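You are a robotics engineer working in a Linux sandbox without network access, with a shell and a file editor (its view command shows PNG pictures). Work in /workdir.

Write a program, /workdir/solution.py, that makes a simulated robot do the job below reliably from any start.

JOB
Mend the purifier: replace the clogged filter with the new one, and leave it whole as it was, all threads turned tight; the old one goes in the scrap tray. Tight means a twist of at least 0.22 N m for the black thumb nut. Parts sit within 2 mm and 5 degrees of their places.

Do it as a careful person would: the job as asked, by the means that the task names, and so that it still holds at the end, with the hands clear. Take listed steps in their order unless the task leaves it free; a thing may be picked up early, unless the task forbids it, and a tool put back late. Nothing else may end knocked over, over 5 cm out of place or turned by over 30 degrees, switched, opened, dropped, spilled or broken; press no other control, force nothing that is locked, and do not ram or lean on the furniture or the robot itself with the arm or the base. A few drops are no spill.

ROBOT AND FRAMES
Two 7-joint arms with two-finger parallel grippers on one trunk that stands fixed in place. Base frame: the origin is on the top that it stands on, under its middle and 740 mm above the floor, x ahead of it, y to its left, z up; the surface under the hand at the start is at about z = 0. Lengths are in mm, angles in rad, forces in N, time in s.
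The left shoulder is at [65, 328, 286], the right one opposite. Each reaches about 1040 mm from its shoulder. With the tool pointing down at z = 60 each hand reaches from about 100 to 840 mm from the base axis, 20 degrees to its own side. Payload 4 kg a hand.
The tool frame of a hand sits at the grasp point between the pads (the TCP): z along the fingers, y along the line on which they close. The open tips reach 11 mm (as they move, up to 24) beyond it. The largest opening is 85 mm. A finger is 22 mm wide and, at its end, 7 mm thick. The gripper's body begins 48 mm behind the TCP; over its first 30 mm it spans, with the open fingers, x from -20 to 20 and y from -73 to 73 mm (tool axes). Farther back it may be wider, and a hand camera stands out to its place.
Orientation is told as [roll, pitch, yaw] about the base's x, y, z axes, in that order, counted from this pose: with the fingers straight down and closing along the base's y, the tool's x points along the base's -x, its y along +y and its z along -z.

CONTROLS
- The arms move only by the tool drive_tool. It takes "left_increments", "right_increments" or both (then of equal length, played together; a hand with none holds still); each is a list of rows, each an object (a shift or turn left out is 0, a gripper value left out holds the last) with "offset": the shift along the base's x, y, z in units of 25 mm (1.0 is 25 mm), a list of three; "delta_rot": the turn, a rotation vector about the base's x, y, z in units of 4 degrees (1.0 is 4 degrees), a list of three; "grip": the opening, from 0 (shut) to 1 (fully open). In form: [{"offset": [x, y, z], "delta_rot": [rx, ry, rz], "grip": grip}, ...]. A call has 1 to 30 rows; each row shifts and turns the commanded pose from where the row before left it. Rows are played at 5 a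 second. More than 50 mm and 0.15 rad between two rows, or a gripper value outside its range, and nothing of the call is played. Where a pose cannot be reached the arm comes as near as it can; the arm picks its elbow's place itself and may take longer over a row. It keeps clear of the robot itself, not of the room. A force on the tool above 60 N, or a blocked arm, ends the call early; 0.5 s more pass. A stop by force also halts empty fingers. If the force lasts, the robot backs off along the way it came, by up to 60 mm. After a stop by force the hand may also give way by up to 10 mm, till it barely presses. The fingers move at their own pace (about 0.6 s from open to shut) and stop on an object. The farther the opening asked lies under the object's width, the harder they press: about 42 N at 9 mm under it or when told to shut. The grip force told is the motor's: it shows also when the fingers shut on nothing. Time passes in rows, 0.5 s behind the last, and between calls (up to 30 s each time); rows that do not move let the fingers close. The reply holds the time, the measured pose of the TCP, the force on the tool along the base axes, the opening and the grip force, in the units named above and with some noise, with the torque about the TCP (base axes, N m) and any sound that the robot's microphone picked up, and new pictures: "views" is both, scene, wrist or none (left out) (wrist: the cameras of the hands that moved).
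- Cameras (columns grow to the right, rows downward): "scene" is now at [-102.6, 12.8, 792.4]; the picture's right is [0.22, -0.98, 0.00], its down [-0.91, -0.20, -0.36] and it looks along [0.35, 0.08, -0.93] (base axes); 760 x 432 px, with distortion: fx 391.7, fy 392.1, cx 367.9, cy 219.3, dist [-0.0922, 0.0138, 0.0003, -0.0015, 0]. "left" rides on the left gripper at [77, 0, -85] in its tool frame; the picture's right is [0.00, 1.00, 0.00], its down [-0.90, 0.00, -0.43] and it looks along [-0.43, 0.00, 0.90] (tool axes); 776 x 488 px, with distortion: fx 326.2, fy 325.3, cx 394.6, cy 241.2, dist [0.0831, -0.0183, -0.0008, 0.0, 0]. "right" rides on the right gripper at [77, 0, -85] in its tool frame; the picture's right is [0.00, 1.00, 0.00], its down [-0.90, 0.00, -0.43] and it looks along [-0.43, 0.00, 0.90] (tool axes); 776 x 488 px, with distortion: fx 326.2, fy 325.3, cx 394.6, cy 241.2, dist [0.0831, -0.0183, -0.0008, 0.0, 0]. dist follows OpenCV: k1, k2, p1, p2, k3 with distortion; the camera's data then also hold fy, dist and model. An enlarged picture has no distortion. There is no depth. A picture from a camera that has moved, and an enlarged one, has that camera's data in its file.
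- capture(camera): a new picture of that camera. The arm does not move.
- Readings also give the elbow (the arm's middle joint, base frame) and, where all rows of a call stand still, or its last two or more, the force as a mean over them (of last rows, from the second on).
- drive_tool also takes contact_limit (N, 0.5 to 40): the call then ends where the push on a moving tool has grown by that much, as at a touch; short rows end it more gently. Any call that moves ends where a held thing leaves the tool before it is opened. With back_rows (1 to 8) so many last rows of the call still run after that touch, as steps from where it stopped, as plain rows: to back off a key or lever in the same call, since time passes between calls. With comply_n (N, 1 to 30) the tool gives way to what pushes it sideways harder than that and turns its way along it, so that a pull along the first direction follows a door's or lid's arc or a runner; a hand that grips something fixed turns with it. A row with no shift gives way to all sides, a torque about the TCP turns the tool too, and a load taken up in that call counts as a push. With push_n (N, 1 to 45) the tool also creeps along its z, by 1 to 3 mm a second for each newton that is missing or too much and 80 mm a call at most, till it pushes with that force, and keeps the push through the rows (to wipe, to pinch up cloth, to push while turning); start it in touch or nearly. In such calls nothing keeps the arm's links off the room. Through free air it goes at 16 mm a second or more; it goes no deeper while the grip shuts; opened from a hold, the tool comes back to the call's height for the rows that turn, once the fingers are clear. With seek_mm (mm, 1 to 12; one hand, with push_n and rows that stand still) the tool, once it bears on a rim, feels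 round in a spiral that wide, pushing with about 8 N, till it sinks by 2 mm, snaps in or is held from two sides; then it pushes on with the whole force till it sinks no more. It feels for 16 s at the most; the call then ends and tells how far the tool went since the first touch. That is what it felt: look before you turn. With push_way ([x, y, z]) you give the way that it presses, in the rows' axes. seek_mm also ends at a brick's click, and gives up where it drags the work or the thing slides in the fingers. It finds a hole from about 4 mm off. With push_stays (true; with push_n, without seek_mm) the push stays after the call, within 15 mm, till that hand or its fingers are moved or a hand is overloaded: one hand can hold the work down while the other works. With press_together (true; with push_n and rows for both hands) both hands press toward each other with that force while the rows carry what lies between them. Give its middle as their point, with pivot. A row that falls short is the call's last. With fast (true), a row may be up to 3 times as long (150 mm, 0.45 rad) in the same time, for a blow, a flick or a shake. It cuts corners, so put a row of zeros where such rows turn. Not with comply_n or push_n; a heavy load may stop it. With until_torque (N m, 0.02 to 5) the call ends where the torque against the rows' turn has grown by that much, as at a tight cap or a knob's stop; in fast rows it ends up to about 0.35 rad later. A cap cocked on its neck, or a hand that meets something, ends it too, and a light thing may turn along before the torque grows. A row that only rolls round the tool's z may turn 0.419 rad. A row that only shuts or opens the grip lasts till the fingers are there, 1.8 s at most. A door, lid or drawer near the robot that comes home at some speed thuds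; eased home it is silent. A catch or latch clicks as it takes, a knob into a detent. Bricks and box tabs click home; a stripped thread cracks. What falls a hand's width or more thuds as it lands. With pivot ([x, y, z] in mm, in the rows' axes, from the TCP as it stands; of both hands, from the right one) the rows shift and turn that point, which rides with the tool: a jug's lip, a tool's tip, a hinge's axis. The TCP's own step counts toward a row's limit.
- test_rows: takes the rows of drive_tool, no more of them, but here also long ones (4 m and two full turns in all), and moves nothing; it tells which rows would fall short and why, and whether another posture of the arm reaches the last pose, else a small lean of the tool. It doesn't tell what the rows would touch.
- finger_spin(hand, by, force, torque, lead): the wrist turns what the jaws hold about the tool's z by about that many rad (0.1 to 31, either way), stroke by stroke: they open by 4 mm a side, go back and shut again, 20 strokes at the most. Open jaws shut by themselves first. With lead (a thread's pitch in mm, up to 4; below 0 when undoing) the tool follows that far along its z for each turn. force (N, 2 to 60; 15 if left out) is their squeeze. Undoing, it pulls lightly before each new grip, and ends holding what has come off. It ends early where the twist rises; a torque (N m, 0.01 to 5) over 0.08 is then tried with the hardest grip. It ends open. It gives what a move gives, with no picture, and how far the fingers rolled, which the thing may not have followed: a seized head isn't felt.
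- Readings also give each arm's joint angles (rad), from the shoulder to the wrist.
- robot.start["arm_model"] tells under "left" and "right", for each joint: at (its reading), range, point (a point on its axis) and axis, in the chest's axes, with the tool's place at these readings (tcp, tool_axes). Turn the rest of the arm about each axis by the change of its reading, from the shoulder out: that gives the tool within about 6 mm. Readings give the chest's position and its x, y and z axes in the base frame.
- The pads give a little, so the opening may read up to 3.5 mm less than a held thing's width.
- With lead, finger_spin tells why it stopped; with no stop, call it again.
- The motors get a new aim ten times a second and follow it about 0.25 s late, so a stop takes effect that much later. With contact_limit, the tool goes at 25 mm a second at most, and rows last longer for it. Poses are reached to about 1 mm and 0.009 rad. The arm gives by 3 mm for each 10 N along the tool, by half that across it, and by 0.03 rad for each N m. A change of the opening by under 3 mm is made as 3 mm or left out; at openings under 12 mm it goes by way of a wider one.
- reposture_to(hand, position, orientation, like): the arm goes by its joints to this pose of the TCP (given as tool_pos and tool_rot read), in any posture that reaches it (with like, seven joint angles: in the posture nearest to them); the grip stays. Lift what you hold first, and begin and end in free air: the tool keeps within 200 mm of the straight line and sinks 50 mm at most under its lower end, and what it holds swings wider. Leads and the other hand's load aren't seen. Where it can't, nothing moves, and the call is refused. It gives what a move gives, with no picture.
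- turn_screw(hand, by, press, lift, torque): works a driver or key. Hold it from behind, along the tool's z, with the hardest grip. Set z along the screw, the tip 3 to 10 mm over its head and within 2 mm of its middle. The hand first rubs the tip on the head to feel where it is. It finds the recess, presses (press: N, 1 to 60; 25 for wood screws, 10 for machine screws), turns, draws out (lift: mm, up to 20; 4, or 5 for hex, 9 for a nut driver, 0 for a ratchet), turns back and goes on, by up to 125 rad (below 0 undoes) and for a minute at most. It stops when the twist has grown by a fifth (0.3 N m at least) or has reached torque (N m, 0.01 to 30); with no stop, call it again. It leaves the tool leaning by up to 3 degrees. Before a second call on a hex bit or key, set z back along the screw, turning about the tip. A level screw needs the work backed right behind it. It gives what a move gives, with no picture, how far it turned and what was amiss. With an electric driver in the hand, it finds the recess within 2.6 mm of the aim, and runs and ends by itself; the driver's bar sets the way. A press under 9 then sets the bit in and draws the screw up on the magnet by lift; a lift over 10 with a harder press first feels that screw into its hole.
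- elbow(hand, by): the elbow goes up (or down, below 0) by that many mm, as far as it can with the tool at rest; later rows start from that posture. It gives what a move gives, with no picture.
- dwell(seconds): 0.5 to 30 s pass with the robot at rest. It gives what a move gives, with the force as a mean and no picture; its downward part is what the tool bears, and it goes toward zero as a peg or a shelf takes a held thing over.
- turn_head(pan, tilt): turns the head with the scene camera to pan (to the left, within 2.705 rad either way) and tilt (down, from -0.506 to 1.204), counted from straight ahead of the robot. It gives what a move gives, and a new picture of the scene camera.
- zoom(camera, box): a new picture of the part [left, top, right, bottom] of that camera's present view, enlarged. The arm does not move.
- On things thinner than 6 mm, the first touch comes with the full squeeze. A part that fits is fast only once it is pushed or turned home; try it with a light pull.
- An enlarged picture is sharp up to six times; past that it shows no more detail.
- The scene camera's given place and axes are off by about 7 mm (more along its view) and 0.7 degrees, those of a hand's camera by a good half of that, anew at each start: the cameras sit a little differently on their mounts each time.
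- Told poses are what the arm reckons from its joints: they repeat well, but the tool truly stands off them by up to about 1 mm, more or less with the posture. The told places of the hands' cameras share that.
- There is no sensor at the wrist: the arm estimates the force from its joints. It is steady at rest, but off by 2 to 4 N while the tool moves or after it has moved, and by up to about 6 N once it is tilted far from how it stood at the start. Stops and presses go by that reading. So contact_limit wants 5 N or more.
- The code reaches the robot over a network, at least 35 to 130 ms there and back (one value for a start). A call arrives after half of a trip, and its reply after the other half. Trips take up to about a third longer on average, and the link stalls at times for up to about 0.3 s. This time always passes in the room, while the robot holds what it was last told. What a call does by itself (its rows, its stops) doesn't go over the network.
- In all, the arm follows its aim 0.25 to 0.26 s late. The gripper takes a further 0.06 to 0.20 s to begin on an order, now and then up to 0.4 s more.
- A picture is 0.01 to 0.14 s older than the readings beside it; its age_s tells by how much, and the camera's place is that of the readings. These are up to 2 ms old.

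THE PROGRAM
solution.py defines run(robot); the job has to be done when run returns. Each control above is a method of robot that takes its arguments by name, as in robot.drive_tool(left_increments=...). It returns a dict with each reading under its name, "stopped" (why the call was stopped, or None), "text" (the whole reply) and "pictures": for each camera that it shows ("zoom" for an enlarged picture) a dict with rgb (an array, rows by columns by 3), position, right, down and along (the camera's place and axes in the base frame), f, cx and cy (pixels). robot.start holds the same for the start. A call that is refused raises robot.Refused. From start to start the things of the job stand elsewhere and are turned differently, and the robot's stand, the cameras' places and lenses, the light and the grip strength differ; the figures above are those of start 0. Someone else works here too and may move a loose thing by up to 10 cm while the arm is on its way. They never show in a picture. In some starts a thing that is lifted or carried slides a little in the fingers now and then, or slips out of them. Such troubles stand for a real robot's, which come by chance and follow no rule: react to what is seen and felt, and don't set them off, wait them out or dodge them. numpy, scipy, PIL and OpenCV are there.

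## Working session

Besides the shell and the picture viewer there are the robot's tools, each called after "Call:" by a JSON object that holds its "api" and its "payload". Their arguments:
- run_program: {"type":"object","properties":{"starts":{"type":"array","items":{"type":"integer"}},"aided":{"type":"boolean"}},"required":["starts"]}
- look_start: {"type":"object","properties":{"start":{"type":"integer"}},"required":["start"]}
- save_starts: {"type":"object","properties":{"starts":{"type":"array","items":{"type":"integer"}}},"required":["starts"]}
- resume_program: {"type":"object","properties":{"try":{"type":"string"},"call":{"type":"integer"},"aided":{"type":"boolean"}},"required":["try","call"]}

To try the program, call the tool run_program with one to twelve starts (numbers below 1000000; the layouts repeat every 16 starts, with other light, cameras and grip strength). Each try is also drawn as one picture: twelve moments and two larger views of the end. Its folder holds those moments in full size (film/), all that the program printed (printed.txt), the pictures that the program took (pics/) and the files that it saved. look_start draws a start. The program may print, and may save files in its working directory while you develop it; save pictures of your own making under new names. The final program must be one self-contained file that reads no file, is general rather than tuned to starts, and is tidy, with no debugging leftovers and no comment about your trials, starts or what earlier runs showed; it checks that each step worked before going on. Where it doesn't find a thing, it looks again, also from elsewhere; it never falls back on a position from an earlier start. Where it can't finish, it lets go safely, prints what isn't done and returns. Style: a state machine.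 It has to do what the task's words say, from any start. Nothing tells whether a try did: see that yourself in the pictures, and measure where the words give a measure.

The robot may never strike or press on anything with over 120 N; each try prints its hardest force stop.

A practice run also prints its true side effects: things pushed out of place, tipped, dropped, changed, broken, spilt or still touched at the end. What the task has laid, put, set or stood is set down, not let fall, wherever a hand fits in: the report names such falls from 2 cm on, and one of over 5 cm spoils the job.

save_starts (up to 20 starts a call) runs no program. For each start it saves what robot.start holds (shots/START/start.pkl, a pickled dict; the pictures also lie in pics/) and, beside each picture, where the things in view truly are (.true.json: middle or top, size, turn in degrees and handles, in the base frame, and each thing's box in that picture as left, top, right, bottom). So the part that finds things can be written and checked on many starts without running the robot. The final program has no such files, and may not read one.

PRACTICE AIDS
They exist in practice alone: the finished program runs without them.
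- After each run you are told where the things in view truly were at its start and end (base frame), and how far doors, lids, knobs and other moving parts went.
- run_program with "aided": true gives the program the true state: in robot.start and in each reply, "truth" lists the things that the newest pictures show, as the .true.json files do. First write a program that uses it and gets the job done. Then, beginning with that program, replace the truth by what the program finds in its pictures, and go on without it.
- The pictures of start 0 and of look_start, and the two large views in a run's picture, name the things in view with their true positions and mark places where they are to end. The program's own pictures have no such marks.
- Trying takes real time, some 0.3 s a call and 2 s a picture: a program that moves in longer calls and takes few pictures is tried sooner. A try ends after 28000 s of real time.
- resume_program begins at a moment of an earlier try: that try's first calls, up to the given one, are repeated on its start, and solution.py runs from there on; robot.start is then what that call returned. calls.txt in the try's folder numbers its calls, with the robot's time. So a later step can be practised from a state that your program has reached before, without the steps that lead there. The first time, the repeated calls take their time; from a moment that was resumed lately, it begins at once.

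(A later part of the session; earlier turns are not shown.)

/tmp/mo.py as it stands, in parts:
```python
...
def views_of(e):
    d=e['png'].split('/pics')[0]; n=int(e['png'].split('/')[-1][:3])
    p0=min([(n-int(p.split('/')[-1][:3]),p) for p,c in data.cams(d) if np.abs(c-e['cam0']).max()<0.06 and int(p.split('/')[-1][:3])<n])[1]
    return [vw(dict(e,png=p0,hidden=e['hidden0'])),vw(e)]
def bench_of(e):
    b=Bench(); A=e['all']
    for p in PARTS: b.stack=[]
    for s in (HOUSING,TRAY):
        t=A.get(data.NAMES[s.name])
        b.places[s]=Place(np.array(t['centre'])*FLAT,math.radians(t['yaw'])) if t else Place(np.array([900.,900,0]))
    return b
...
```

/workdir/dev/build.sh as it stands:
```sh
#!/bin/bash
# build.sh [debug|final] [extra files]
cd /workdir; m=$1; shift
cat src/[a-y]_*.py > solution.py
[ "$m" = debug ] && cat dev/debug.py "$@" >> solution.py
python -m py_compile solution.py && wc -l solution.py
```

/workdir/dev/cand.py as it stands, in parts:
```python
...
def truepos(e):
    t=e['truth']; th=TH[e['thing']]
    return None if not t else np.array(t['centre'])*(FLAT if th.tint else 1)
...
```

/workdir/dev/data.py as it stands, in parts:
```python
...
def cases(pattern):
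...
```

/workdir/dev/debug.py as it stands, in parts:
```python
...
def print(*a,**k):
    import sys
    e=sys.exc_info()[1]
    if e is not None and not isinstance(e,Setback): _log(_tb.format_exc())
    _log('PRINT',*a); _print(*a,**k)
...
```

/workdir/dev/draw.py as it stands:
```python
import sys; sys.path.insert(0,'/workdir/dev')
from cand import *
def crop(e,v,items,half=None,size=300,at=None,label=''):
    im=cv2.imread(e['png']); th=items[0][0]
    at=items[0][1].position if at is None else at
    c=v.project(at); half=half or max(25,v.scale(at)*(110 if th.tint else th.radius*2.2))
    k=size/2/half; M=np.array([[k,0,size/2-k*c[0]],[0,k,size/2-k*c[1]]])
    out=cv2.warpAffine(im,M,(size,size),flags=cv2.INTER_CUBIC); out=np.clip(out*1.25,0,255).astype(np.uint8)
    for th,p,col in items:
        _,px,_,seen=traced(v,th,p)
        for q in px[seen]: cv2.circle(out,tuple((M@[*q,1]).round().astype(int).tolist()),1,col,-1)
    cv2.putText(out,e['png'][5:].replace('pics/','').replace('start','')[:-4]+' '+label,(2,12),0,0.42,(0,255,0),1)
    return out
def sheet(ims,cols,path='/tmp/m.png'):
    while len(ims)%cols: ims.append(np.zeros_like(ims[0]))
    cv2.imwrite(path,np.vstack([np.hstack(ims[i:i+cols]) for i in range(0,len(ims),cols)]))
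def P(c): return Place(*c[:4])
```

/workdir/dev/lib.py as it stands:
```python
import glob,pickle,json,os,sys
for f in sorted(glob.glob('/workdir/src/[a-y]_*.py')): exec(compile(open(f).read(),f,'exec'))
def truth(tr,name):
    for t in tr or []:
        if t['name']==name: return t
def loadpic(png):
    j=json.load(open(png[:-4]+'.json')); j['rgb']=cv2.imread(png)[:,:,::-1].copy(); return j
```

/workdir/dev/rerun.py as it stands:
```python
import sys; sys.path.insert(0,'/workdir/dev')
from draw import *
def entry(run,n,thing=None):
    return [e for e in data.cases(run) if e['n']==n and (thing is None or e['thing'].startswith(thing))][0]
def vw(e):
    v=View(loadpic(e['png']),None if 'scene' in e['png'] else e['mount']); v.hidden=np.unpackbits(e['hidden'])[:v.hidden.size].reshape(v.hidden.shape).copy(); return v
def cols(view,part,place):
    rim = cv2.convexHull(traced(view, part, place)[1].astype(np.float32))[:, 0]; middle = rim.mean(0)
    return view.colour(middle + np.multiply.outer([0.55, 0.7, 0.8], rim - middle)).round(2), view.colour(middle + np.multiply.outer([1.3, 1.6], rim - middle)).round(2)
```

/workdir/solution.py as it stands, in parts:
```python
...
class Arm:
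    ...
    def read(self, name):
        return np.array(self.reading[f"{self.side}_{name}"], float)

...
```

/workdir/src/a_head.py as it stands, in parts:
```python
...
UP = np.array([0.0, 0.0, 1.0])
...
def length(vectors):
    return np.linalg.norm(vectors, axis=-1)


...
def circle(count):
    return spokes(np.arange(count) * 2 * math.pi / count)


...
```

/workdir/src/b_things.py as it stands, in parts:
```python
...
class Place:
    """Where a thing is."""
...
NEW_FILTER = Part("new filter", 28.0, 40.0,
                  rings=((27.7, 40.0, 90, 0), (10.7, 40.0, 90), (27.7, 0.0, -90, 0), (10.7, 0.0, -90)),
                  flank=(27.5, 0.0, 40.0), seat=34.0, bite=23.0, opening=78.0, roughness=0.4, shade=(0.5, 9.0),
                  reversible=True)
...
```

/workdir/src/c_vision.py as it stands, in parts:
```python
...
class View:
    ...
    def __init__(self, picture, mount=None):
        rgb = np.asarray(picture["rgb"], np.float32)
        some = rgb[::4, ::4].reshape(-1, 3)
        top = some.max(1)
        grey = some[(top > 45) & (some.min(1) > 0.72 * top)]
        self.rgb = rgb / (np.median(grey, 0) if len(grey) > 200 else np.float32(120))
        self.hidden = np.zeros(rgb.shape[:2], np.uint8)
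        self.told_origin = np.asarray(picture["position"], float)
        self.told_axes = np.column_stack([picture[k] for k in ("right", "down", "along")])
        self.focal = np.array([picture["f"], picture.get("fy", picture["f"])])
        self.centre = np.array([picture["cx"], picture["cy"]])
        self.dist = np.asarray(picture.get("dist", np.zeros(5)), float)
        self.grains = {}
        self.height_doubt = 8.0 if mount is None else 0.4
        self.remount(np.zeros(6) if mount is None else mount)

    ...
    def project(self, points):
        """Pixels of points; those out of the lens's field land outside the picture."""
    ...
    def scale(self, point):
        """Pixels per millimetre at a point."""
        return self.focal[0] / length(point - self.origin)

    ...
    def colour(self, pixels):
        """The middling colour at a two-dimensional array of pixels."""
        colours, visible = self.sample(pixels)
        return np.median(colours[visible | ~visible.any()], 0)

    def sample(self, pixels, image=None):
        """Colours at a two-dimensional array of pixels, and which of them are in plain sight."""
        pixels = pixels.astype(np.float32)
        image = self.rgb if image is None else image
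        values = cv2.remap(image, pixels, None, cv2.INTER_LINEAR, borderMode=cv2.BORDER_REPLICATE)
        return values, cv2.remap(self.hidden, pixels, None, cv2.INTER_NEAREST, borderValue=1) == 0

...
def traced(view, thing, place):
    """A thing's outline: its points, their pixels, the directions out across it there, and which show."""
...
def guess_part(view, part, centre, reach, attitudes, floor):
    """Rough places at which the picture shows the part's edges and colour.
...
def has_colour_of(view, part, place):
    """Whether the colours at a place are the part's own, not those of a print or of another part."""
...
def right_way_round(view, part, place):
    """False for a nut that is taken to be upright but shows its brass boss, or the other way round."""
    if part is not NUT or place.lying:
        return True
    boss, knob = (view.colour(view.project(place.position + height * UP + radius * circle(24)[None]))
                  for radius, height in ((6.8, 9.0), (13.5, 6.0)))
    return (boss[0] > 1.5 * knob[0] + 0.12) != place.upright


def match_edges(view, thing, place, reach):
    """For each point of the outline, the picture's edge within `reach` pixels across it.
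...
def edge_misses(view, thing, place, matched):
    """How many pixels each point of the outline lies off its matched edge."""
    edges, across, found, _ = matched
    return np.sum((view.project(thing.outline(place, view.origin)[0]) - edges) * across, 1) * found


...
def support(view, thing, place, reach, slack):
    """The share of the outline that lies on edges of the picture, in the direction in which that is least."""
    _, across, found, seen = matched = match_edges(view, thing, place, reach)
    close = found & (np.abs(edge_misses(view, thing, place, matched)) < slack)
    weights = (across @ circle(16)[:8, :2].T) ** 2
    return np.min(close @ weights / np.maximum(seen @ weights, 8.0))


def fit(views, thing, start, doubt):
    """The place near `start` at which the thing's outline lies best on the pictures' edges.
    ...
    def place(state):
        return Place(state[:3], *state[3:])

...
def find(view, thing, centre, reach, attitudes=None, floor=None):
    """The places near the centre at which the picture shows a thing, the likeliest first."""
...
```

```bash
cd /workdir && sed -n 485,496p runs/043_start191/log.txt | cut -c1-200; cat /tmp/mo.py; cat /tmp/s5.py
```

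```text
368   test ok
369 t942 drive_ r 8r [220.3 157 181.2] [0 0 -1.55] F [2.3 1.9 -1.3] Mz -0.14 gap 84.8 q7 0.3 E [139 -111 636]   
370 t944 drive_ r 7r [225.2 177.2 180.7] [-0 0 -2.42] F [0.9 1 -1.1] Mz -0.07 gap 84.8 q7 -0.4 E [116 -86 624]   
371 t946 drive_ r 7r [229.9 193.9 180.1] [0 0 3.12] F [2.6 1.8 -1.9] Mz -0.07 gap 84.8 q7 -1.1 E [92 -62 608]   
372 capt H[74 187]z0y-112 F[73 188]z34y-5 G[74 188]z34y110 N[232 194]z0y-133TILT180 O[137 -24]z4y-110 T[137 -24]z0y82
373   test ok
374 t948 drive_ r 8r [229.9 193.9 180.4] [0 0 -2.16] F [1.3 1.2 -3.5] Mz -0.15 gap 84.8 q7 -0.2 E [128 -76 614]   
375 t950 drive_ r 7r [230.6 194.4 180.6] [0.01 0 -1.3] F [2.2 1.1 -1.7] Mz -0.02 gap 84.8 q7 0.6 E [156 -86 615]   
376 t952 drive_ r 7r [229.7 194.2 180.4] [0 0 -0.55] F [2.3 1.3 -1.4] Mz 0.01 gap 84.8 q7 1.2 E [184 -93 611]   
377 capt H[74 187]z0y-112 F[73 188]z34y-5 G[74 188]z34y110 N[232 194]z0y-133TILT180 O[137 -24]z4y-110 T[137 -24]z0y82
   MAKEOUT thumb nut [229 192 0] none truth ([232.0, 194.0, 9.0], 180) 18.5s
378   test ok
import sys; sys.path.insert(0,'/workdir/dev')
from rerun import *
from multiprocessing import Pool
import lib
def views_of(e):
    d=e['png'].split('/pics')[0]; n=int(e['png'].split('/')[-1][:3])
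    p0=min([(n-int(p.split('/')[-1][:3]),p) for p,c in data.cams(d) if np.abs(c-e['cam0']).max()<0.06 and int(p.split('/')[-1][:3])<n])[1]
    return [vw(dict(e,png=p0,hidden=e['hidden0'])),vw(e)]
def bench_of(e):
    b=Bench(); A=e['all']
    for p in PARTS: b.stack=[]
    for s in (HOUSING,TRAY):
        t=A.get(data.NAMES[s.name])
        b.places[s]=Place(np.array(t['centre'])*FLAT,math.radians(t['yaw'])) if t else Place(np.array([900.,900,0]))
    return b
def w(e):
    th=TH[e['thing']]; V=views_of(e); b=bench_of(e); t=truepos(e); out=[]
    for at in (th.attitudes,th.propped_attitudes):
        R=[(round(float(p.support),2),round(float(length(p.position-t)),1),round(math.degrees(abs(wrapped(p.tilt))))) for p in triangulate(V,th,e['centre'],at,partial(b.floor,th))]
        out.append(sorted(set(R),reverse=True)[:3])
        if R: break
    return e['png'][5:-4].replace('pics/',''),th.name[:9],round(float(length((t-e['centre'])[:2]))),e['truth']['tilt'],out
if __name__=='__main__':
    C=[e for a in sys.argv[1:] for e in data.cases('runs/'+a) if e['reach']==-1 and e['truth'] and not TH[e['thing']].tint]
    with Pool(2) as p:
        for r in p.map(w,C,1): print(*r)
import sys; sys.path.insert(0,'/workdir/dev')
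from rerun import *
ims=[]
for a in sys.argv[1:]:
    run,n=a.split(':'); e=entry('runs/'+run,int(n)); th=TH[e['thing']]; v=vw(e); t=e['truth']; im=np.clip(cv2.imread(e['png'])*1.4,0,255).astype(np.uint8); im[v.hidden>0]//=2
    tilt=math.radians(t['tilt']); best=None
    for yaw in ([math.radians(t['yaw'])] if th.tint else np.arange(12)*math.pi/6 if abs(math.sin(tilt))>0.1 else [0]):
        p=fit([v],th,Place(truepos(e),yaw,tilt),[8,8,.4,.3,1e-3])
        if best is None or p.support>best.support: best=p
    p=best; print(a,th.name,p.position.round(1),round(p.yaw,2),round(p.support,2),None if th.tint else (has_colour_of(v,th,p),right_way_round(v,th,p),cols(v,th,p)))
    sl=max(1,th.roughness*v.scale(p.position)); m=match_edges(v,th,p,2.5+2*(sl-1)); miss=edge_misses(v,th,p,m); px=traced(v,th,p)[1]
    for q,f,s,ms in zip(px,m[2],m[3],miss):
        if s: cv2.circle(im,tuple(q.round().astype(int).tolist()),1,(255,0,0) if not f else (0,255,0) if abs(ms)<sl else (0,255,255),-1)
    cv2.putText(im,a,(2,14),0,0.5,(0,255,0),1); ims.append(im[:380,110:660])
sheet(ims,3)
```

```bash
cd /workdir && dev/build.sh final && cat > /tmp/v2.py <<'E'
import sys; sys.path.insert(0,'/workdir/dev'); sys.path.insert(0,'/tmp')
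from rerun import *
from mo import views_of, bench_of
ims=[]
for a in sys.argv[1:]:
  run,n=a.split(':'); e=[x for x in data.cases('runs/'+run) if x['n']==int(n) and x['reach']==-1][0]; th=TH[e['thing']]; t=e['truth']
  for v in views_of(e):
    im=np.clip(v.rgb[...,::-1]*170,0,255).astype(np.uint8); im[v.hidden>0]//=2
    tilt=math.radians(t['tilt']); best=None
    for yaw in (np.arange(12)*math.pi/6 if abs(math.sin(tilt))>0.1 else [0]):
        p=fit([v],th,Place(np.array(t['centre']),yaw,tilt),[8,8,.4,.3,1e-3])
        if best is None or p.support>best.support: best=p
    p=best; print(a,th.name,p.position.round(1),round(p.yaw,2),round(p.support,2),(has_colour_of(v,th,p),right_way_round(v,th,p),cols(v,th,p)),[v.colour(v.project(p.position+h*UP+r*circle(24)[None])).round(2) for r,h in((6.8,9),(13.5,6))])
    c=v.project(p.position); h=int(v.scale(p.position)*th.radius*1.8); k=200/h; M=np.array([[k,0,200-k*c[0]],[0,k,200-k*c[1]]]); im=cv2.warpAffine(im,M,(400,400),flags=cv2.INTER_CUBIC)
    sl=max(1,th.roughness*v.scale(p.position)); m=match_edges(v,th,p,2.5+2*(sl-1)); miss=edge_misses(v,th,p,m); px=traced(v,th,p)[1]
    for q,f,s,ms in zip(px,m[2],m[3],miss):
        if s: cv2.circle(im,tuple((M@[*q,1]).round().astype(int).tolist()),2,(255,0,0) if not f else (0,255,0) if abs(ms)<sl else (0,255,255),-1)
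    cv2.putText(im,a,(2,14),0,0.5,(0,255,0),1); ims.append(im)
sheet(ims,2)
E
python /tmp/v2.py 043_start191:377
```

```text
1814 solution.py
043_start191:377 thumb nut [232.5 195.3   9. ] -0.0 0.69 (np.True_, np.False_, (array([0.82, 0.72, 0.65], dtype=float32), array([1.01, 1.03, 1.07], dtype=float32))) [array([1.01, 1.03, 1.07], dtype=float32), array([0.8 , 0.71, 0.63], dtype=float32)]
043_start191:377 thumb nut [232.1 195.5   9. ] 0.0 0.8 (np.True_, np.True_, (array([0.41, 0.37, 0.34], dtype=float32), array([1.  , 1.01, 1.02], dtype=float32))) [array([0.98, 0.71, 0.31], dtype=float32), array([0.39, 0.35, 0.34], dtype=float32)]
```

View /tmp/m.png

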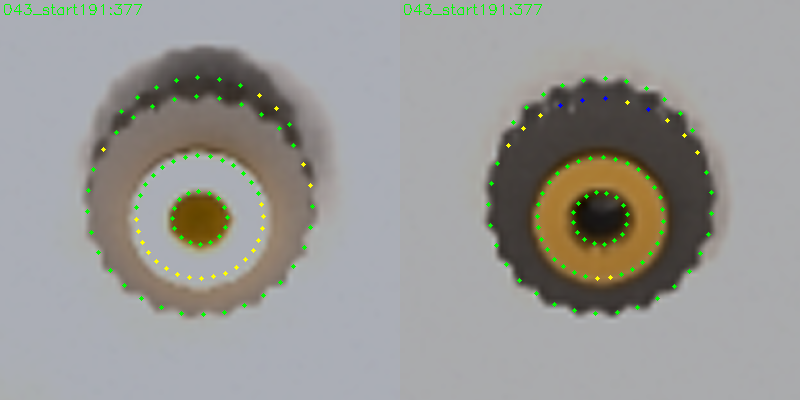

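```bash
cd /workdir && python - <<'E'
import sys; sys.path.insert(0,'/workdir/dev'); from ed import Ed
with Ed('src/c_vision.py') as e:
    e.rep('''    return (boss[0] > 1.5 * knob[0] + 0.12) != place.upright
''','''    glare = knob[0] > 0.6
    return glare or (boss[0] > 1.5 * knob[0] + 0.12) != place.upright
''')
E
dev/build.sh final; grep -n "DROP\|MAKEOUT\|NEWS" runs/043_start177/log.txt | tail -5 | cut -c1-200; ls runs/043_start177/pics | tail -12; python /tmp/mo.py '043_start191' | grep thumb
```

```text
1815 solution.py
397:   NEWS ['[90 194]', '[94 222]', '[134 -146]', '[162 -162]', '[166 62]', '[218 78]', '[398 -78]']
410:   MAKEOUT thumb nut [218 78 0] none truth ([392.0, -74.0, 16.0], 46) 5.8s
420:   MAKEOUT thumb nut [90 194 0] none truth ([392.0, -74.0, 16.0], 46) 3.0s
437:   MAKEOUT thumb nut [94 222 0] none truth ([392.0, -74.0, 16.0], 46) 9.3s
453:   MAKEOUT thumb nut [398 -78 0] [392.4 -73.9 9] yaw -0 tilt 0 sup 0.00 truth ([392.0, -74.0, 16.0], 46) 6.0s
369_right.json
369_right.png
383_left.json
383_left.png
387_left.json
387_left.png
391_left.json
391_left.png
395_left.json
395_left.png
398_left.json
398_left.png
043_start191/326_right thumb nut 158 180 [[], []]
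043_start191/349_right thumb nut 136 180 [[], []]
043_start191/361_right thumb nut 210 180 [[], []]
043_start191/372_right thumb nut 125 180 [[], []]
043_start191/385_right thumb nut 84 180 [[], []]
043_start191/397_right thumb nut 65 180 [[], []]
043_start191/407_right thumb nut 3 180 [[(0.87, 1.5, 179), (0.86, 1.5, 179), (0.81, 1.5, 180)]]
043_start191/476_left thumb nut 158 180 [[], []]
043_start191/491_left thumb nut 139 180 [[], []]
043_start191/500_left thumb nut 210 180 [[], []]
043_start191/510_left thumb nut 125 180 [[], []]
043_start191/520_left thumb nut 83 180 [[], []]
043_start191/529_left thumb nut 65 180 [[], []]
043_start191/539_left thumb nut 3 180 [[(0.86, 1.3, 180), (0.86, 1.2, 180), (0.85, 1.3, 180)]]
```

```bash
cd /workdir && python - <<'E'
import cv2,numpy as np,glob
P=sorted(glob.glob('runs/043_start177/pics/*right.png'))[-2:]
cv2.imwrite('/tmp/m.png',np.hstack([cv2.resize(cv2.imread(p),None,fx=.8,fy=.8) for p in P])); print(P)
E
```

```text
['runs/043_start177/pics/362_right.png', 'runs/043_start177/pics/369_right.png']
```

View /tmp/m.png

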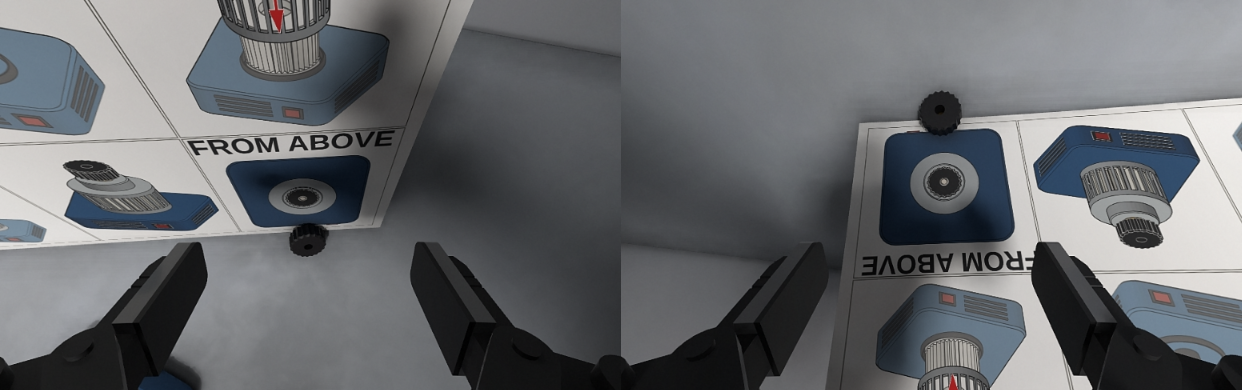

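```bash
cd /workdir && grep -h "SOUND" runs/04*/log.txt | sed 's/.*SOUND//' | cut -c1-70 | sort | uniq -c | sort -rn | head; awk 'length>115{print FILENAME":"FNR": "length}' src/*.py; python -m pyflakes solution.py 2>&1 | head -3; python - <<'E'
import ast,re,collections
src=open('/workdir/solution.py').read(); t=ast.parse(src)
names=set()
for n in ast.walk(t):
    if isinstance(n,(ast.FunctionDef,ast.ClassDef)): names.add(n.name)
    elif isinstance(n,ast.Name) and isinstance(n.ctx,ast.Store): names.add(n.id)
    elif isinstance(n,ast.Attribute) and isinstance(n.ctx,ast.Store): names.add(n.attr)
    elif isinstance(n,ast.alias): names.add((n.asname or n.name).split('.')[0])
    elif isinstance(n,ast.arg): names.add(n.arg)
for n in sorted(names):
    if len(re.findall(r'\b'+n+r'\b',src))<2: print('once:',n)
for f in ast.walk(t):
    if isinstance(f,ast.FunctionDef):
        st={n.id for n in ast.walk(f) if isinstance(n,ast.Name) and isinstance(n.ctx,ast.Store)}|{a.arg for a in f.args.args}
        ld={n.id for n in ast.walk(f) if isinstance(n,ast.Name) and isinstance(n.ctx,ast.Load)}
        if st-ld-{'_','self'}: print(f.name,st-ld-{'_','self'})
E
```

```text
src/d_room.py:81: 116
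src/e_arm.py:389: 116
src/g_worker.py:19: 116
src/g_worker.py:110: 121
src/g_worker.py:168: 118
src/h_task.py:83: 119
python3.13: No module named pyflakes
once: clear_away
once: fit_guard
once: fit_new_filter
once: fit_nut
once: give_up
once: lift_guard
once: run_nut_down
once: scrap_old_filter
once: search
once: survey
once: tighten
once: undo_nut
once: withdraw
top {'place'}
recover {'arm'}
```

```bash
cd /workdir && python - <<'E'
import re,glob,numpy as np
for f in sorted(glob.glob('runs/0[234]*/log.txt')):
    s=open(f).read()
    for k in 'HT':
        P=np.array([[int(a),int(b)] for a,b in re.findall(k+r'\[(-?\d+) (-?\d+)\]z',s)])
        if len(P)>1 and np.abs(np.diff(P,axis=0)).max()>8: print(f,k,P[0],P[-1])
E
grep -n -B8 "clogged filter is not in sight" runs/043_start189/log.txt | cut -c1-170; sed -n 81p src/d_room.py; sed -n 389p src/e_arm.py; sed -n '19p;110p;168p' src/g_worker.py; sed -n 83p src/h_task.py
```

```text
165-127 t384 drive_ l 9r [160.1 -130.3 164.1] [-0 -0.35 3.11] F [-1.4 1.3 -0.2] Mz 0.1 gap 78.5 q7 -0.9 E [149 100 627]   
166-128 capt H[158 -131]z0y100 F[6 -201]z0y-140 G[219 84]z0y84 N[196 -263]z0y92 O[158 -131]z34y100 T[93 137]z0y87
167-   FIND purifier housing r16 [156.8 -130.8 0] yaw 10 tilt 0 sup 0.82 n1 err [-1.2 0.2 0] 0.4s
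168-   RES observe 0.63
169-129 t386 drive_ l 5r [159.9 -130.7 104] [-0 -0.35 3.12] F [0.3 0.7 0.8] Mz 0.02 gap 78.5 q7 -0.8 E [162 74 604]   
170-130 capt H[158 -131]z0y100 F[6 -201]z0y-140 G[219 84]z0y84 N[196 -263]z0y92 O[158 -131]z34y100 T[93 137]z0y87
171-   FIND clogged filter r16 none err None 0.3s
172-   FIND clogged filter r130 none err None 1.1s
173:PRINT Setback while trying to put the clogged filter in the scrap tray: the clogged filter is not in sight
        filled = np.dstack([tall & (self.at(1.0 * tall, self.grid - setback * away) > 0.5) for setback in setbacks])
            for (cost, first), (more, second) in itertools.product(self.stances(room, station, yaw, lean), seconds):
        self.guard_yaw = None               # the hand's yaw on taking the guard off, so that it goes back as it was
            if any(length(point - other) < 20 for other in tried) or (thing in PARTS and self.bench.taken(thing, point)):
                arm.approach(self.room, Station(self.places[thing].position, (40, 0, 220)), self.grasps([arm.aim[4]]))
                and (self.bench.lies_in(part, HOUSING) or (part is not OLD_FILTER and self.bench.lies_in(part, TRAY)))]
```

```bash
cd /workdir && sed -n 173,200p runs/043_start189/log.txt | cut -c1-170; python /tmp/v.py 043_start189:130:clogged
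```

```text
PRINT Setback while trying to put the clogged filter in the scrap tray: the clogged filter is not in sight
===== recover ['clogged filter']
131 t388 drive_ l 1r [160 -130.9 104.4] [-0 -0.35 3.11] F [0.2 0.7 0.8] Mz 0.03 gap 85.3 q7 -0.8 E [162 75 605]   
132   test ok
133 t390 drive_ l 5r [160.4 -130.8 165.2] [0 -0.35 3.12] F [0.7 2.1 0.1] Mz 0.05 gap 85.3 q7 -0.9 E [150 102 628]   
===== search []
134 capt H[158 -131]z0y100 F[6 -201]z0y-140 G[219 84]z0y84 N[196 -263]z0y92 O[158 -131]z34y100 T[93 137]z0y87
   FIND clogged filter r120 none err None 1.9s
135   test ok
136 t394 drive_ l 5r [157.1 -130.9 180.4] [0.01 0 -2.9] F [0.5 1.3 1.1] Mz -0.26 gap 85.3 q7 -1.4 E [68 125 653]   
137 capt H[158 -131]z0y100 F[6 -201]z0y-140 G[219 84]z0y84 N[196 -263]z0y92 O[158 -131]z34y100 T[93 137]z0y87
138   test ok
139 t397 drive_ l 9r [157.2 -130.9 180.8] [0 0 2.29] F [-0.3 1 -0.1] Mz -0.18 gap 85.3 q7 -0.5 E [102 132 655]   
140 t399 drive_ l 8r [157 -130.4 180] [0 0 1.34] F [-1 0.2 1.1] Mz -0.04 gap 85.3 q7 0.3 E [137 139 653]   
141 t401 drive_ l 8r [157.5 -130.8 179.9] [0 0 0.49] F [0.6 1.3 -1.4] Mz 0.03 gap 85.3 q7 1.1 E [165 142 647]   
142 t403 elbow l by=400 [157.2 -130.7 180] [0 0 0.5] F [0.1 1.6 -0.6] Mz 0.06 gap 85.3 q7 1.2 E [130 137 653]   
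143 capt H[158 -131]z0y100 F[6 -201]z0y-140 G[219 84]z0y84 N[196 -263]z0y92 O[158 -131]z34y100 T[93 137]z0y87
   MAKEOUT clogged filter [157 -131 0] [157.3 -130.4 54] yaw 2 tilt 0 sup 0.00 truth ([158.0, -131.0, 54.0], 0) 4.9s
===== scrap_old_filter ['clogged filter']
144   test ok
145   test ok
146 t410 drive_ l 9r [158.9 -131.3 172.4] [0 -0.18 1.6] F [-0.3 0.3 -0.9] Mz -0.19 gap 78.5 q7 0.2 E [95 81 624]   
147 t413 drive_ l 9r [159.9 -132.4 165.7] [0 -0.35 2.6] F [0.6 0.7 -0.5] Mz -0.11 gap 78.5 q7 -0.5 E [117 59 603]   
148 capt H[158 -131]z0y100 F[6 -201]z0y-140 G[219 84]z0y84 N[196 -263]z0y92 O[158 -131]z34y100 T[93 137]z0y87
   FIND purifier housing r16 [157 -130.6 0] yaw 10 tilt 0 sup 0.94 n1 err [-1 0.4 0] 0.6s
   RES observe 0.31
149 t415 drive_ l 5r [160.2 -132.7 104.6] [0 -0.35 2.59] F [-0.8 -0.1 1.1] Mz -0.07 gap 78.5 q7 -0.4 E [126 36 579]   
150 t416 drive_ l 1r [160.3 -131.4 104.6] [0 -0.35 2.59] F [-0.8 -0.3 0.7] Mz -0.06 gap 78.5 q7 -0.4 E [126 37 580]   
043_start189:130:clogged clogged filter [ 158.6 -130.4   54. ] 0.1 0.69 (np.True_, True, (array([0.29, 0.22, 0.14], dtype=float32), array([0.51, 0.55, 0.66], dtype=float32)))
```

View /tmp/m.png

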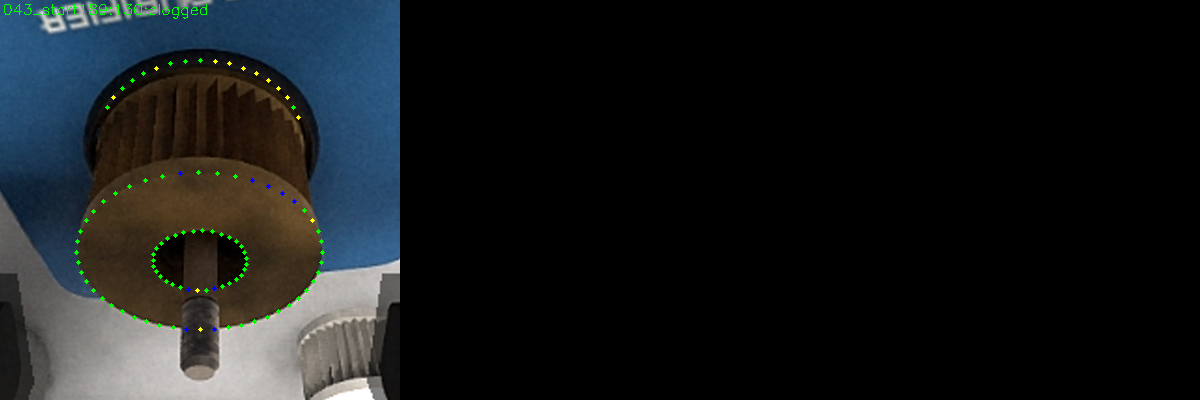

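```bash
cd /workdir && cat > /tmp/g1.py <<'E'
import sys; sys.path.insert(0,'/workdir/dev'); sys.path.insert(0,'/tmp')
from rerun import *
from mo import bench_of
run,n,name=sys.argv[1].split(':')
for e in [x for x in data.cases('runs/'+run) if x['n']==int(n) and name in x['thing']]:
    th=TH[e['thing']]; v=vw(e); b=bench_of(e)
    print(e['centre'],e['reach'],v.scale(e['centre']))
    for g in guess_part(v,th,e['centre'],e['reach'],[(0.,0.)],partial(b.floor,th)):
        p=fit([v],th,g,[8,8,.4,1e-3,1e-3]); print(g.position.round(1),round(g.support,2),p.position.round(1),round(p.support,2))
E
python /tmp/g1.py 043_start189:130:clogged; python /tmp/g1.py 043_start189:134:clogged;  grep -h "FIND clogged filter r16" runs/04*/log.txt | awk '{for(i=1;i<=NF;i++) if($i=="sup") print $(i+1), $7}' | sort -n | head -12
```

```text
[ 156.7782465  -130.78649755   54.        ] 16.0 2.109580605957658
[ 160.8 -130.8   54. ] 0.77 [ 161.9 -130.5   54.1] 0.25
[ 158.8 -124.8   54. ] 0.35 [ 158.6 -124.4   54. ] 0.21
[ 156.7782465  -130.78649755   54.        ] 130.0 2.109580605957658
[  60.8 -106.8   20. ] 0.25 [  61. -107.   20.] 0.12
[ 160.8 -130.8   54. ] 0.77 [ 161.9 -130.5   54.1] 0.25
[ 158.8 -124.8   54. ] 0.35 [ 158.6 -124.4   54. ] 0.21
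[ 159.9 -130.7    0. ] 120.0 1.3141166360710421
[ 159.9 -130.7   54. ] 0.8 [ 160.5 -130.5   54. ] 0.29
[ 159.9 -124.7   54. ] 0.33 [ 159.8 -126.9   54. ] 0.18
0.53 54]
0.59 54]
0.61 24]
0.63 24]
0.69 54]
0.70 54]
0.71 54]
0.72 54]
0.76 54]
0.77 54]
0.77 54]
0.78 24]
```

```bash
cd /workdir && cat > /tmp/g2.py <<'E'
import sys; sys.path.insert(0,'/workdir/dev'); sys.path.insert(0,'/tmp')
from rerun import *
from mo import bench_of
from multiprocessing import Pool
C=[e for pat in ('runs/041*','runs/042*','runs/043*') for e in data.cases(pat) if 'filter' in e['thing'] and 'guard' not in e['thing'] and e['reach']==16 and e['truth'] and e['truth']['tilt'] in(0,180)]
def var(th,c,low):
    if not c: return th
    r=((27.7,40.-c,0),)+(((27.7,c,0),) if low else ())
    return replace(th,rings=th.rings+r)
V=[(0,0),(3,0),(4,0),(5,0),(3,1),(4,1)]
def w(e):
    v=vw(e); b=bench_of(e); out=[]
    for c,low in V:
        th=var(TH[e['thing']],c,low)
        P=find(v,th,e['centre'],16,[(0.,0.)],partial(b.floor,TH[e['thing']]))
        out.append((P[0].support,length((P[0].position-truepos(e))[:2])) if P else (0,np.nan))
    return out
if __name__=='__main__':
    with Pool(2) as p: R=np.array(p.map(w,C))
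    for name in ('clogged','new'):
        m=np.array([name in e['thing'] for e in C]); print(name,m.sum())
        for i,k in enumerate(V): print(k,'miss',(R[m,i,0]==0).sum(),'sup',np.percentile(R[m,i,0],[2,10,50]).round(2),'err',np.nanpercentile(R[m,i,1],[50,90,100]).round(2))
E
time python /tmp/g2.py
```

```text
clogged 51
(0, 0) miss 1 sup [0.53 0.69 0.83] err [0.62 1.06 1.93]
(3, 0) miss 1 sup [0.55 0.6  0.72] err [0.68 1.25 1.95]
(4, 0) miss 0 sup [0.53 0.63 0.78] err [0.69 1.26 2.  ]
(5, 0) miss 0 sup [0.65 0.75 0.84] err [0.65 1.17 1.91]
(3, 1) miss 1 sup [0.51 0.59 0.7 ] err [0.69 1.18 1.92]
(4, 1) miss 0 sup [0.52 0.56 0.74] err [0.68 1.22 1.93]
new 72
(0, 0) miss 1 sup [0.53 0.7  0.81] err [0.6  1.11 1.61]
(3, 0) miss 1 sup [0.53 0.65 0.75] err [0.61 1.12 1.62]
(4, 0) miss 2 sup [0.22 0.69 0.81] err [0.61 1.13 1.62]
(5, 0) miss 2 sup [0.25 0.73 0.82] err [0.59 1.1  1.62]
(3, 1) miss 2 sup [0.24 0.64 0.73] err [0.6  1.15 1.62]
(4, 1) miss 2 sup [0.23 0.66 0.79] err [0.62 1.12 1.63]
real	1m41.871s
user	3m9.097s
sys	0m1.803s
```

```bash
cd /workdir && sed -i 's/^V=.*/V=[(0,0),(5,0),(5.5,0),(6,0),(5,1),(5.5,1)]/' /tmp/g2.py && cat >> /tmp/g2.py <<'E'
    for e,r in zip(C,R):
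        if r[:,0].min()<0.6: print(e['png'][5:],e['n'],e['thing'],round(length((truepos(e)-e['centre'])[:2]),1),r[:,0].round(2))
E
python /tmp/g2.py
```

```text
clogged 51
(0, 0) miss 1 sup [0.53 0.69 0.83] err [0.62 1.06 1.93]
(5, 0) miss 0 sup [0.65 0.75 0.84] err [0.65 1.17 1.91]
(5.5, 0) miss 0 sup [0.63 0.76 0.84] err [0.65 1.11 1.83]
(6, 0) miss 0 sup [0.64 0.69 0.81] err [0.67 1.06 1.84]
(5, 1) miss 0 sup [0.57 0.72 0.83] err [0.66 1.26 1.89]
(5.5, 1) miss 0 sup [0.64 0.73 0.83] err [0.64 1.23 1.86]
new 72
(0, 0) miss 1 sup [0.53 0.7  0.81] err [0.6  1.11 1.61]
(5, 0) miss 2 sup [0.25 0.73 0.82] err [0.59 1.1  1.62]
(5.5, 0) miss 1 sup [0.56 0.73 0.83] err [0.58 1.07 1.62]
(6, 0) miss 1 sup [0.56 0.71 0.81] err [0.6  1.05 1.61]
(5, 1) miss 1 sup [0.54 0.68 0.8 ] err [0.63 1.09 1.63]
(5.5, 1) miss 1 sup [0.56 0.66 0.79] err [0.61 1.08 1.63]
041_start43/pics/150_right.png 131 clogged filter 0.8 [0.53 0.62 0.62 0.69 0.67 0.64]
041_start43/pics/166_right.png 146 clogged filter 1.4 [0.61 0.81 0.81 0.73 0.54 0.66]
041_start43/pics/171_right.png 151 new filter 0.4 [0.57 0.65 0.64 0.71 0.64 0.61]
041_start44/pics/166_right.png 145 clogged filter 3.2 [0.65 0.65 0.63 0.7  0.57 0.64]
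041_start44/pics/171_right.png 150 new filter 4.2 [0.72 0.63 0.65 0.71 0.6  0.66]
041_start45/pics/119_left.png 102 clogged filter 1.0 [0.59 0.67 0.69 0.69 0.72 0.61]
042_start161/pics/159_right.png 140 new filter 0.2 [0.53 0.73 0.75 0.7  0.72 0.72]
043_start189/pics/150_left.png 130 clogged filter 1.2 [0.   0.75 0.76 0.66 0.77 0.77]
043_start189/pics/172_left.png 151 clogged filter 0.8 [0.69 0.74 0.73 0.58 0.76 0.77]
043_start189/pics/219_left.png 196 new filter 50.2 [0. 0. 0. 0. 0. 0.]
043_start191/pics/215_right.png 190 new filter 1.9 [0.52 0.   0.52 0.52 0.5  0.52]
043_start191/pics/219_right.png 194 new filter 0.9 [0.57 0.6  0.6  0.6  0.6  0.61]
```

```bash
cd /workdir && python - <<'E'
import sys; sys.path.insert(0,'/workdir/dev'); from ed import Ed
with Ed('src/b_things.py') as e:
    e.rep('''                  rings=((27.7, 40.0, 90, 0), (10.7, 40.0, 90), (27.7, 0.0, -90, 0), (10.7, 0.0, -90)),
''','''                  rings=((27.7, 40.0, 90, 0), (10.7, 40.0, 90), (27.7, 34.5, 0), (27.7, 0.0, -90, 0),
                         (10.7, 0.0, -90)),
''')
E
dev/build.sh final; python /tmp/v.py 043_start191:190:new 043_start191:194:new 041_start43:151:new
```

```text
1816 solution.py
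043_start191:190:new new filter [228.7 146.1  20. ] -0.0 0.52 (np.True_, True, (array([1.08, 1.14, 1.18], dtype=float32), array([1.08, 1.11, 1.11], dtype=float32)))
043_start191:194:new new filter [228.1 145.7  20. ] -0.09 0.6 (np.True_, True, (array([1.11, 1.18, 1.23], dtype=float32), array([0.89, 0.88, 0.87], dtype=float32)))
041_start43:151:new new filter [ 62.5 115.3  20.1] -0.0 0.65 (np.True_, True, (array([1.88, 1.83, 1.77], dtype=float32), array([1.04, 1.04, 1.04], dtype=float32)))
```

View /tmp/m.png

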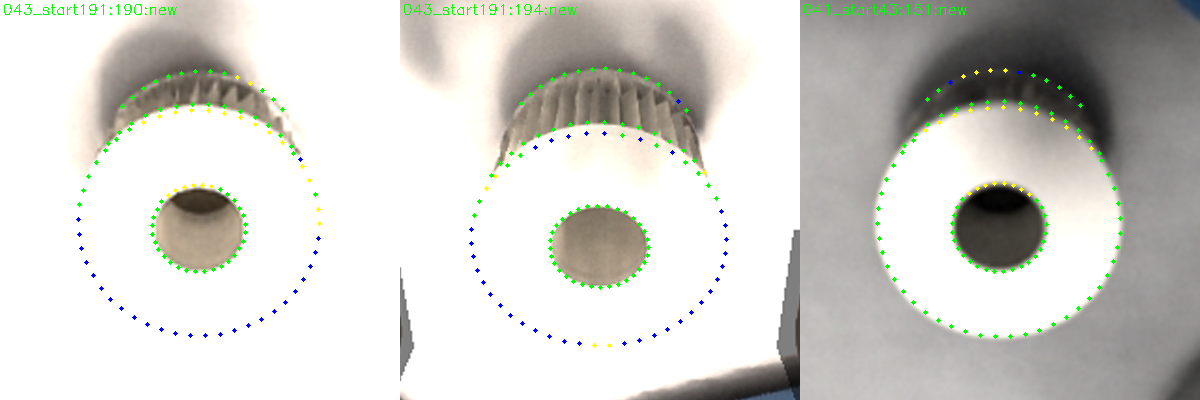

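```bash
cd /workdir && python - <<'E'
import cv2,numpy as np,glob
im=cv2.imread('runs/043_start191/pics/215_right.png')[...,::-1]
m=im.min(-1)>215; print(m.mean(),np.percentile(im[m],[5,25,50,75,95],axis=0))
for d in sorted(glob.glob('runs/04[123]*')):
    P=[p for p in sorted(glob.glob(d+'/pics/*.png')) if 'scene' not in p][2:30]
    I=[cv2.imread(p)[::2,::2,::-1] for p in P]
    top=np.concatenate([i[i.min(-1)>=np.percentile(i.min(-1),99.7)] for i in I])
    print(d[5:],np.percentile(top,90,axis=0),'burnt share max %.2f'%max((i.min(-1)>225).mean() for i in I))
E
```

```text
0.38477849839445666 [[243. 231. 221.]
 [254. 247. 237.]
 [255. 254. 253.]
 [255. 255. 255.]
 [255. 255. 255.]]
041_start34 [255. 255. 255.] burnt share max 0.02
041_start38 [255. 255. 255.] burnt share max 0.05
041_start41 [255. 255. 255.] burnt share max 0.03
041_start43 [255. 255. 255.] burnt share max 0.03
041_start44 [247. 251. 252.] burnt share max 0.02
041_start45 [255. 255. 255.] burnt share max 0.04
041_start46 [255. 255. 255.] burnt share max 0.07
041_start47 [255. 255. 255.] burnt share max 0.04
042_start160 [254. 255. 251.] burnt share max 0.01
042_start161 [255. 255. 255.] burnt share max 0.01
042_start163 [255. 255. 255.] burnt share max 0.06
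042_start164 [255. 255. 255.] burnt share max 0.01
042_start165 [247. 246. 242.] burnt share max 0.01
042_start167 [255. 255. 255.] burnt share max 0.04
042_start168 [255. 255. 255.] burnt share max 0.03
042_start170 [255. 255. 255.] burnt share max 0.04
043_start177 [255. 255. 255.] burnt share max 0.03
043_start179 [255. 255. 255.] burnt share max 0.15
043_start184 [255. 255. 255.] burnt share max 0.02
043_start186 [255. 255. 254.] burnt share max 0.02
043_start189 [255. 255. 255.] burnt share max 0.01
043_start191 [255. 255. 255.] burnt share max 0.55
```

```bash
cd /workdir && python - <<'E'
import sys; sys.path.insert(0,'/workdir/dev'); from ed import Ed
with Ed('src/c_vision.py') as e:
    e.rep('''        self.hidden = np.zeros(rgb.shape[:2], np.uint8)
''','''        self.hidden = np.zeros(rgb.shape[:2], np.uint8)
        self.burnt_out = cv2.erode((rgb.min(-1) > 235).astype(np.float32), np.ones((5, 5)))
''')
    e.rep('''    weights = (across @ circle(16)[:8, :2].T) ** 2
    return np.min(close @ weights / np.maximum(seen @ weights, 8.0))
''','''    burnt_out = view.sample(traced(view, thing, place)[1][None], view.burnt_out)[0][0]
    expected = np.maximum(close, seen * (1 - 0.7 * burnt_out))
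    weights = (across @ circle(16)[:8, :2].T) ** 2
    return np.min(close @ weights / np.maximum(expected @ weights, 8.0))
''')
E
dev/build.sh final; cat /tmp/f.py; grep "FIND" runs/043_start191/log.txt | awk '{for(i=1;i<=NF;i++) if($i=="sup" && $(i+1)<0.66) print}' | cut -c1-130; python - <<'E'
import cv2,numpy as np,glob
P=[p for p in sorted(glob.glob('/workdir/runs/043_start191/pics/*.png'))]
B=sorted(P,key=lambda p:-(cv2.imread(p).min(-1)>235).mean())[:3]+[p for p in P if 'scene' in p][1:2]
I=[cv2.resize(cv2.imread(p),(560,340)) for p in B]; print(B)
cv2.imwrite('/tmp/m.png',np.vstack([np.hstack(I[:2]),np.hstack(I[2:])]))
E
```

```text
1819 solution.py
import sys; sys.path.insert(0,'/workdir/dev')
from draw import *
from multiprocessing import Pool
def w(e):
    th=TH[e['thing']]; v=view_of(e); sc='scene' in e['png']; v.height_doubt=8 if sc or not e['mount'].any() else 0.4
    t0=time.time(); Q=find(v,th,e['centre'],e['reach'],[(0,0)],lambda p:e['centre'][2]+0*p[...,2]); t=truepos(e)
    return th.name,sc,e['png'][5:],[(round(float(length((p.position-t)[:2])),1),round(float(p.support),2)) for p in Q],time.time()-t0
if __name__=='__main__':
    C=[e for e in pickle.load(open('/tmp/cands.pkl','rb')) if e['truth'] and (e['thing']!='purifier housing' or 'scene' in e['png'])]
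    with Pool(2) as p: R=p.map(w,C)
    from collections import defaultdict
    S=defaultdict(list)
    for n,sc,png,Q,dt in R:
        if not Q or Q[0][0]>(20 if sc else 3): print('BAD',n,png,Q[:3]); continue
        S[n,sc].append([*Q[0],max([q[1] for q in Q if q[0]>25],default=0),dt])
    for k,v in S.items(): print(k,len(v),np.min(v,0).round(2),np.median(v,0).round(2),np.max(v,0).round(2))
   FIND purifier housing r16 [72.7 187.5 0] yaw 69 tilt 0 sup 0.56 n1 err [0.7 0.5 0] 0.3s
   FIND thumb nut r16 [202.2 271.5 9] yaw -153 tilt 0 sup 0.65 n1 err [0.2 0.5 0] 0.3s
   FIND filter guard r16 [299 260.7 28] yaw -145 tilt 0 sup 0.54 n1 err [0 0.7 -0] 0.5s
   FIND new filter r16 [228.9 145.8 20] yaw -0 tilt 0 sup 0.52 n1 err [0.9 -0.2 -0] 0.6s
   FIND new filter r16 [228 145.8 20] yaw -0 tilt 0 sup 0.57 n1 err [0 -0.2 0] 0.4s
   FIND filter guard r16 [298.8 260.5 28] yaw -145 tilt 0 sup 0.54 n1 err [-0.2 0.5 0] 0.6s
   FIND thumb nut r120 [373 -1.8 9] yaw 0 tilt 0 sup 0.58 n1 err [141 -195.8 0] 4.5s
   FIND purifier housing r130 [79.1 187.3 0] yaw 68 tilt 0 sup 0.54 n1 err [5.1 0.3 0] 0.4s
   FIND thumb nut r16 [153 -175.9 17.7] yaw 180 tilt 90 sup 0.63 n1 err [-1 1.1 -0.3] 0.3s
   FIND thumb nut r16 [202.3 152.4 9] yaw 120 tilt 0 sup 0.63 n1 err [0.3 0.4 0] 0.3s
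   FIND purifier housing r16 [74.5 188.5 0] yaw 69 tilt 0 sup 0.57 n1 err [0.5 0.5 0] 0.4s
   FIND purifier housing r16 [76.7 190.6 0] yaw 68 tilt 0 sup 0.58 n1 err [0.7 0.6 0] 0.4s
   FIND purifier housing r16 [76.2 190.8 0] yaw 68 tilt 0 sup 0.51 n1 err [0.2 0.8 0] 0.3s
   FIND purifier housing r16 [75.7 191.8 0] yaw 66 tilt 0 sup 0.56 n1 err [0.7 0.8 0] 0.4s
['/workdir/runs/043_start191/pics/418_right.png', '/workdir/runs/043_start191/pics/244_right.png', '/workdir/runs/043_start191/pics/154_right.png', '/workdir/runs/043_start191/pics/011_scene.png']
```

View /tmp/m.png

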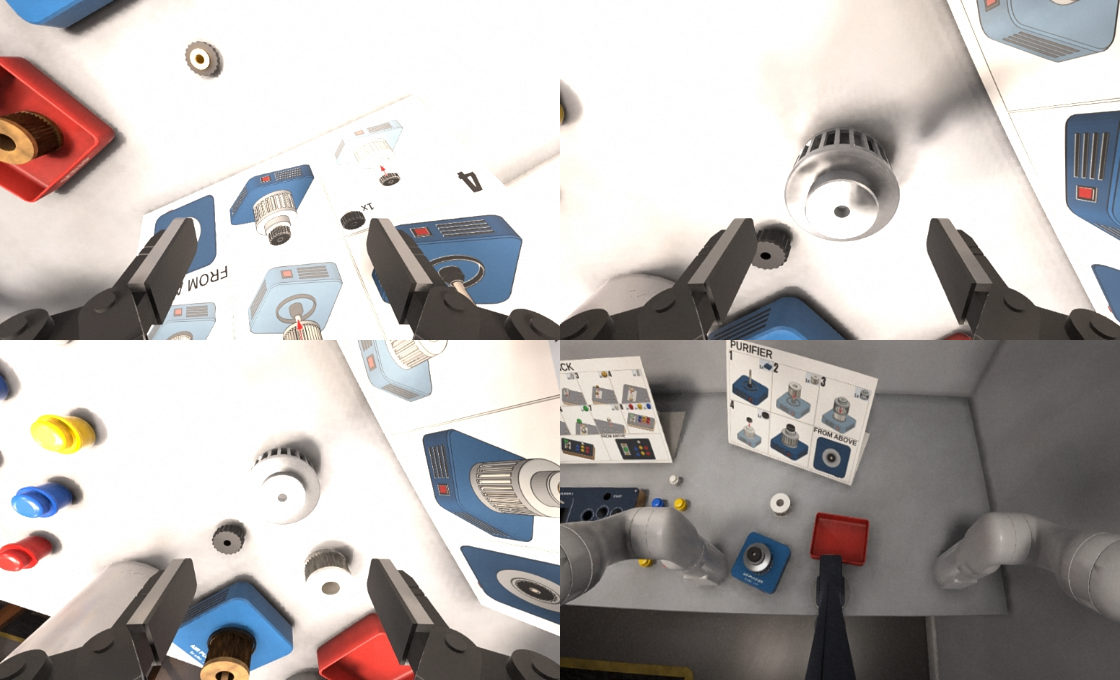

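```bash
cd /workdir && grep -B1 "FIND purifier.*sup 0.5" runs/043_start191/log.txt | grep capt | cut -d' ' -f1 | tr '\n' ' '; L=$(grep -B1 "FIND purifier.*sup 0.5" runs/043_start191/log.txt | grep capt | cut -d' ' -f1 | sed 's/^/043_start191:/' | head -6); python /tmp/h.py $L
```

```text
44 422 600 638 642 681 043_start191:44 2 [ 72.71803393 187.76793697   0.        ] [ 72.7 187.5   0. ] 1.2 0.56
043_start191:422 3 [ 79.8909387  187.70855469   0.        ] [ 79.3 187.2   0.5] 1.19 0.54
043_start191:600 3 [ 73.94795624 188.14978544   0.        ] [7.450e+01 1.884e+02 1.000e-01] 1.2 0.57
043_start191:638 2 [ 77.1358499  191.16709542   0.        ] [ 7.670e+01  1.906e+02 -1.000e-01] 1.19 0.58
043_start191:642 2 [ 76.70091938 190.64211896   0.        ] [ 76.2 190.8  -0. ] 1.19 0.51
043_start191:681 2 [ 76.20967388 190.83142142   0.        ] [ 7.570e+01  1.918e+02 -1.000e-01] 1.15 0.56
```

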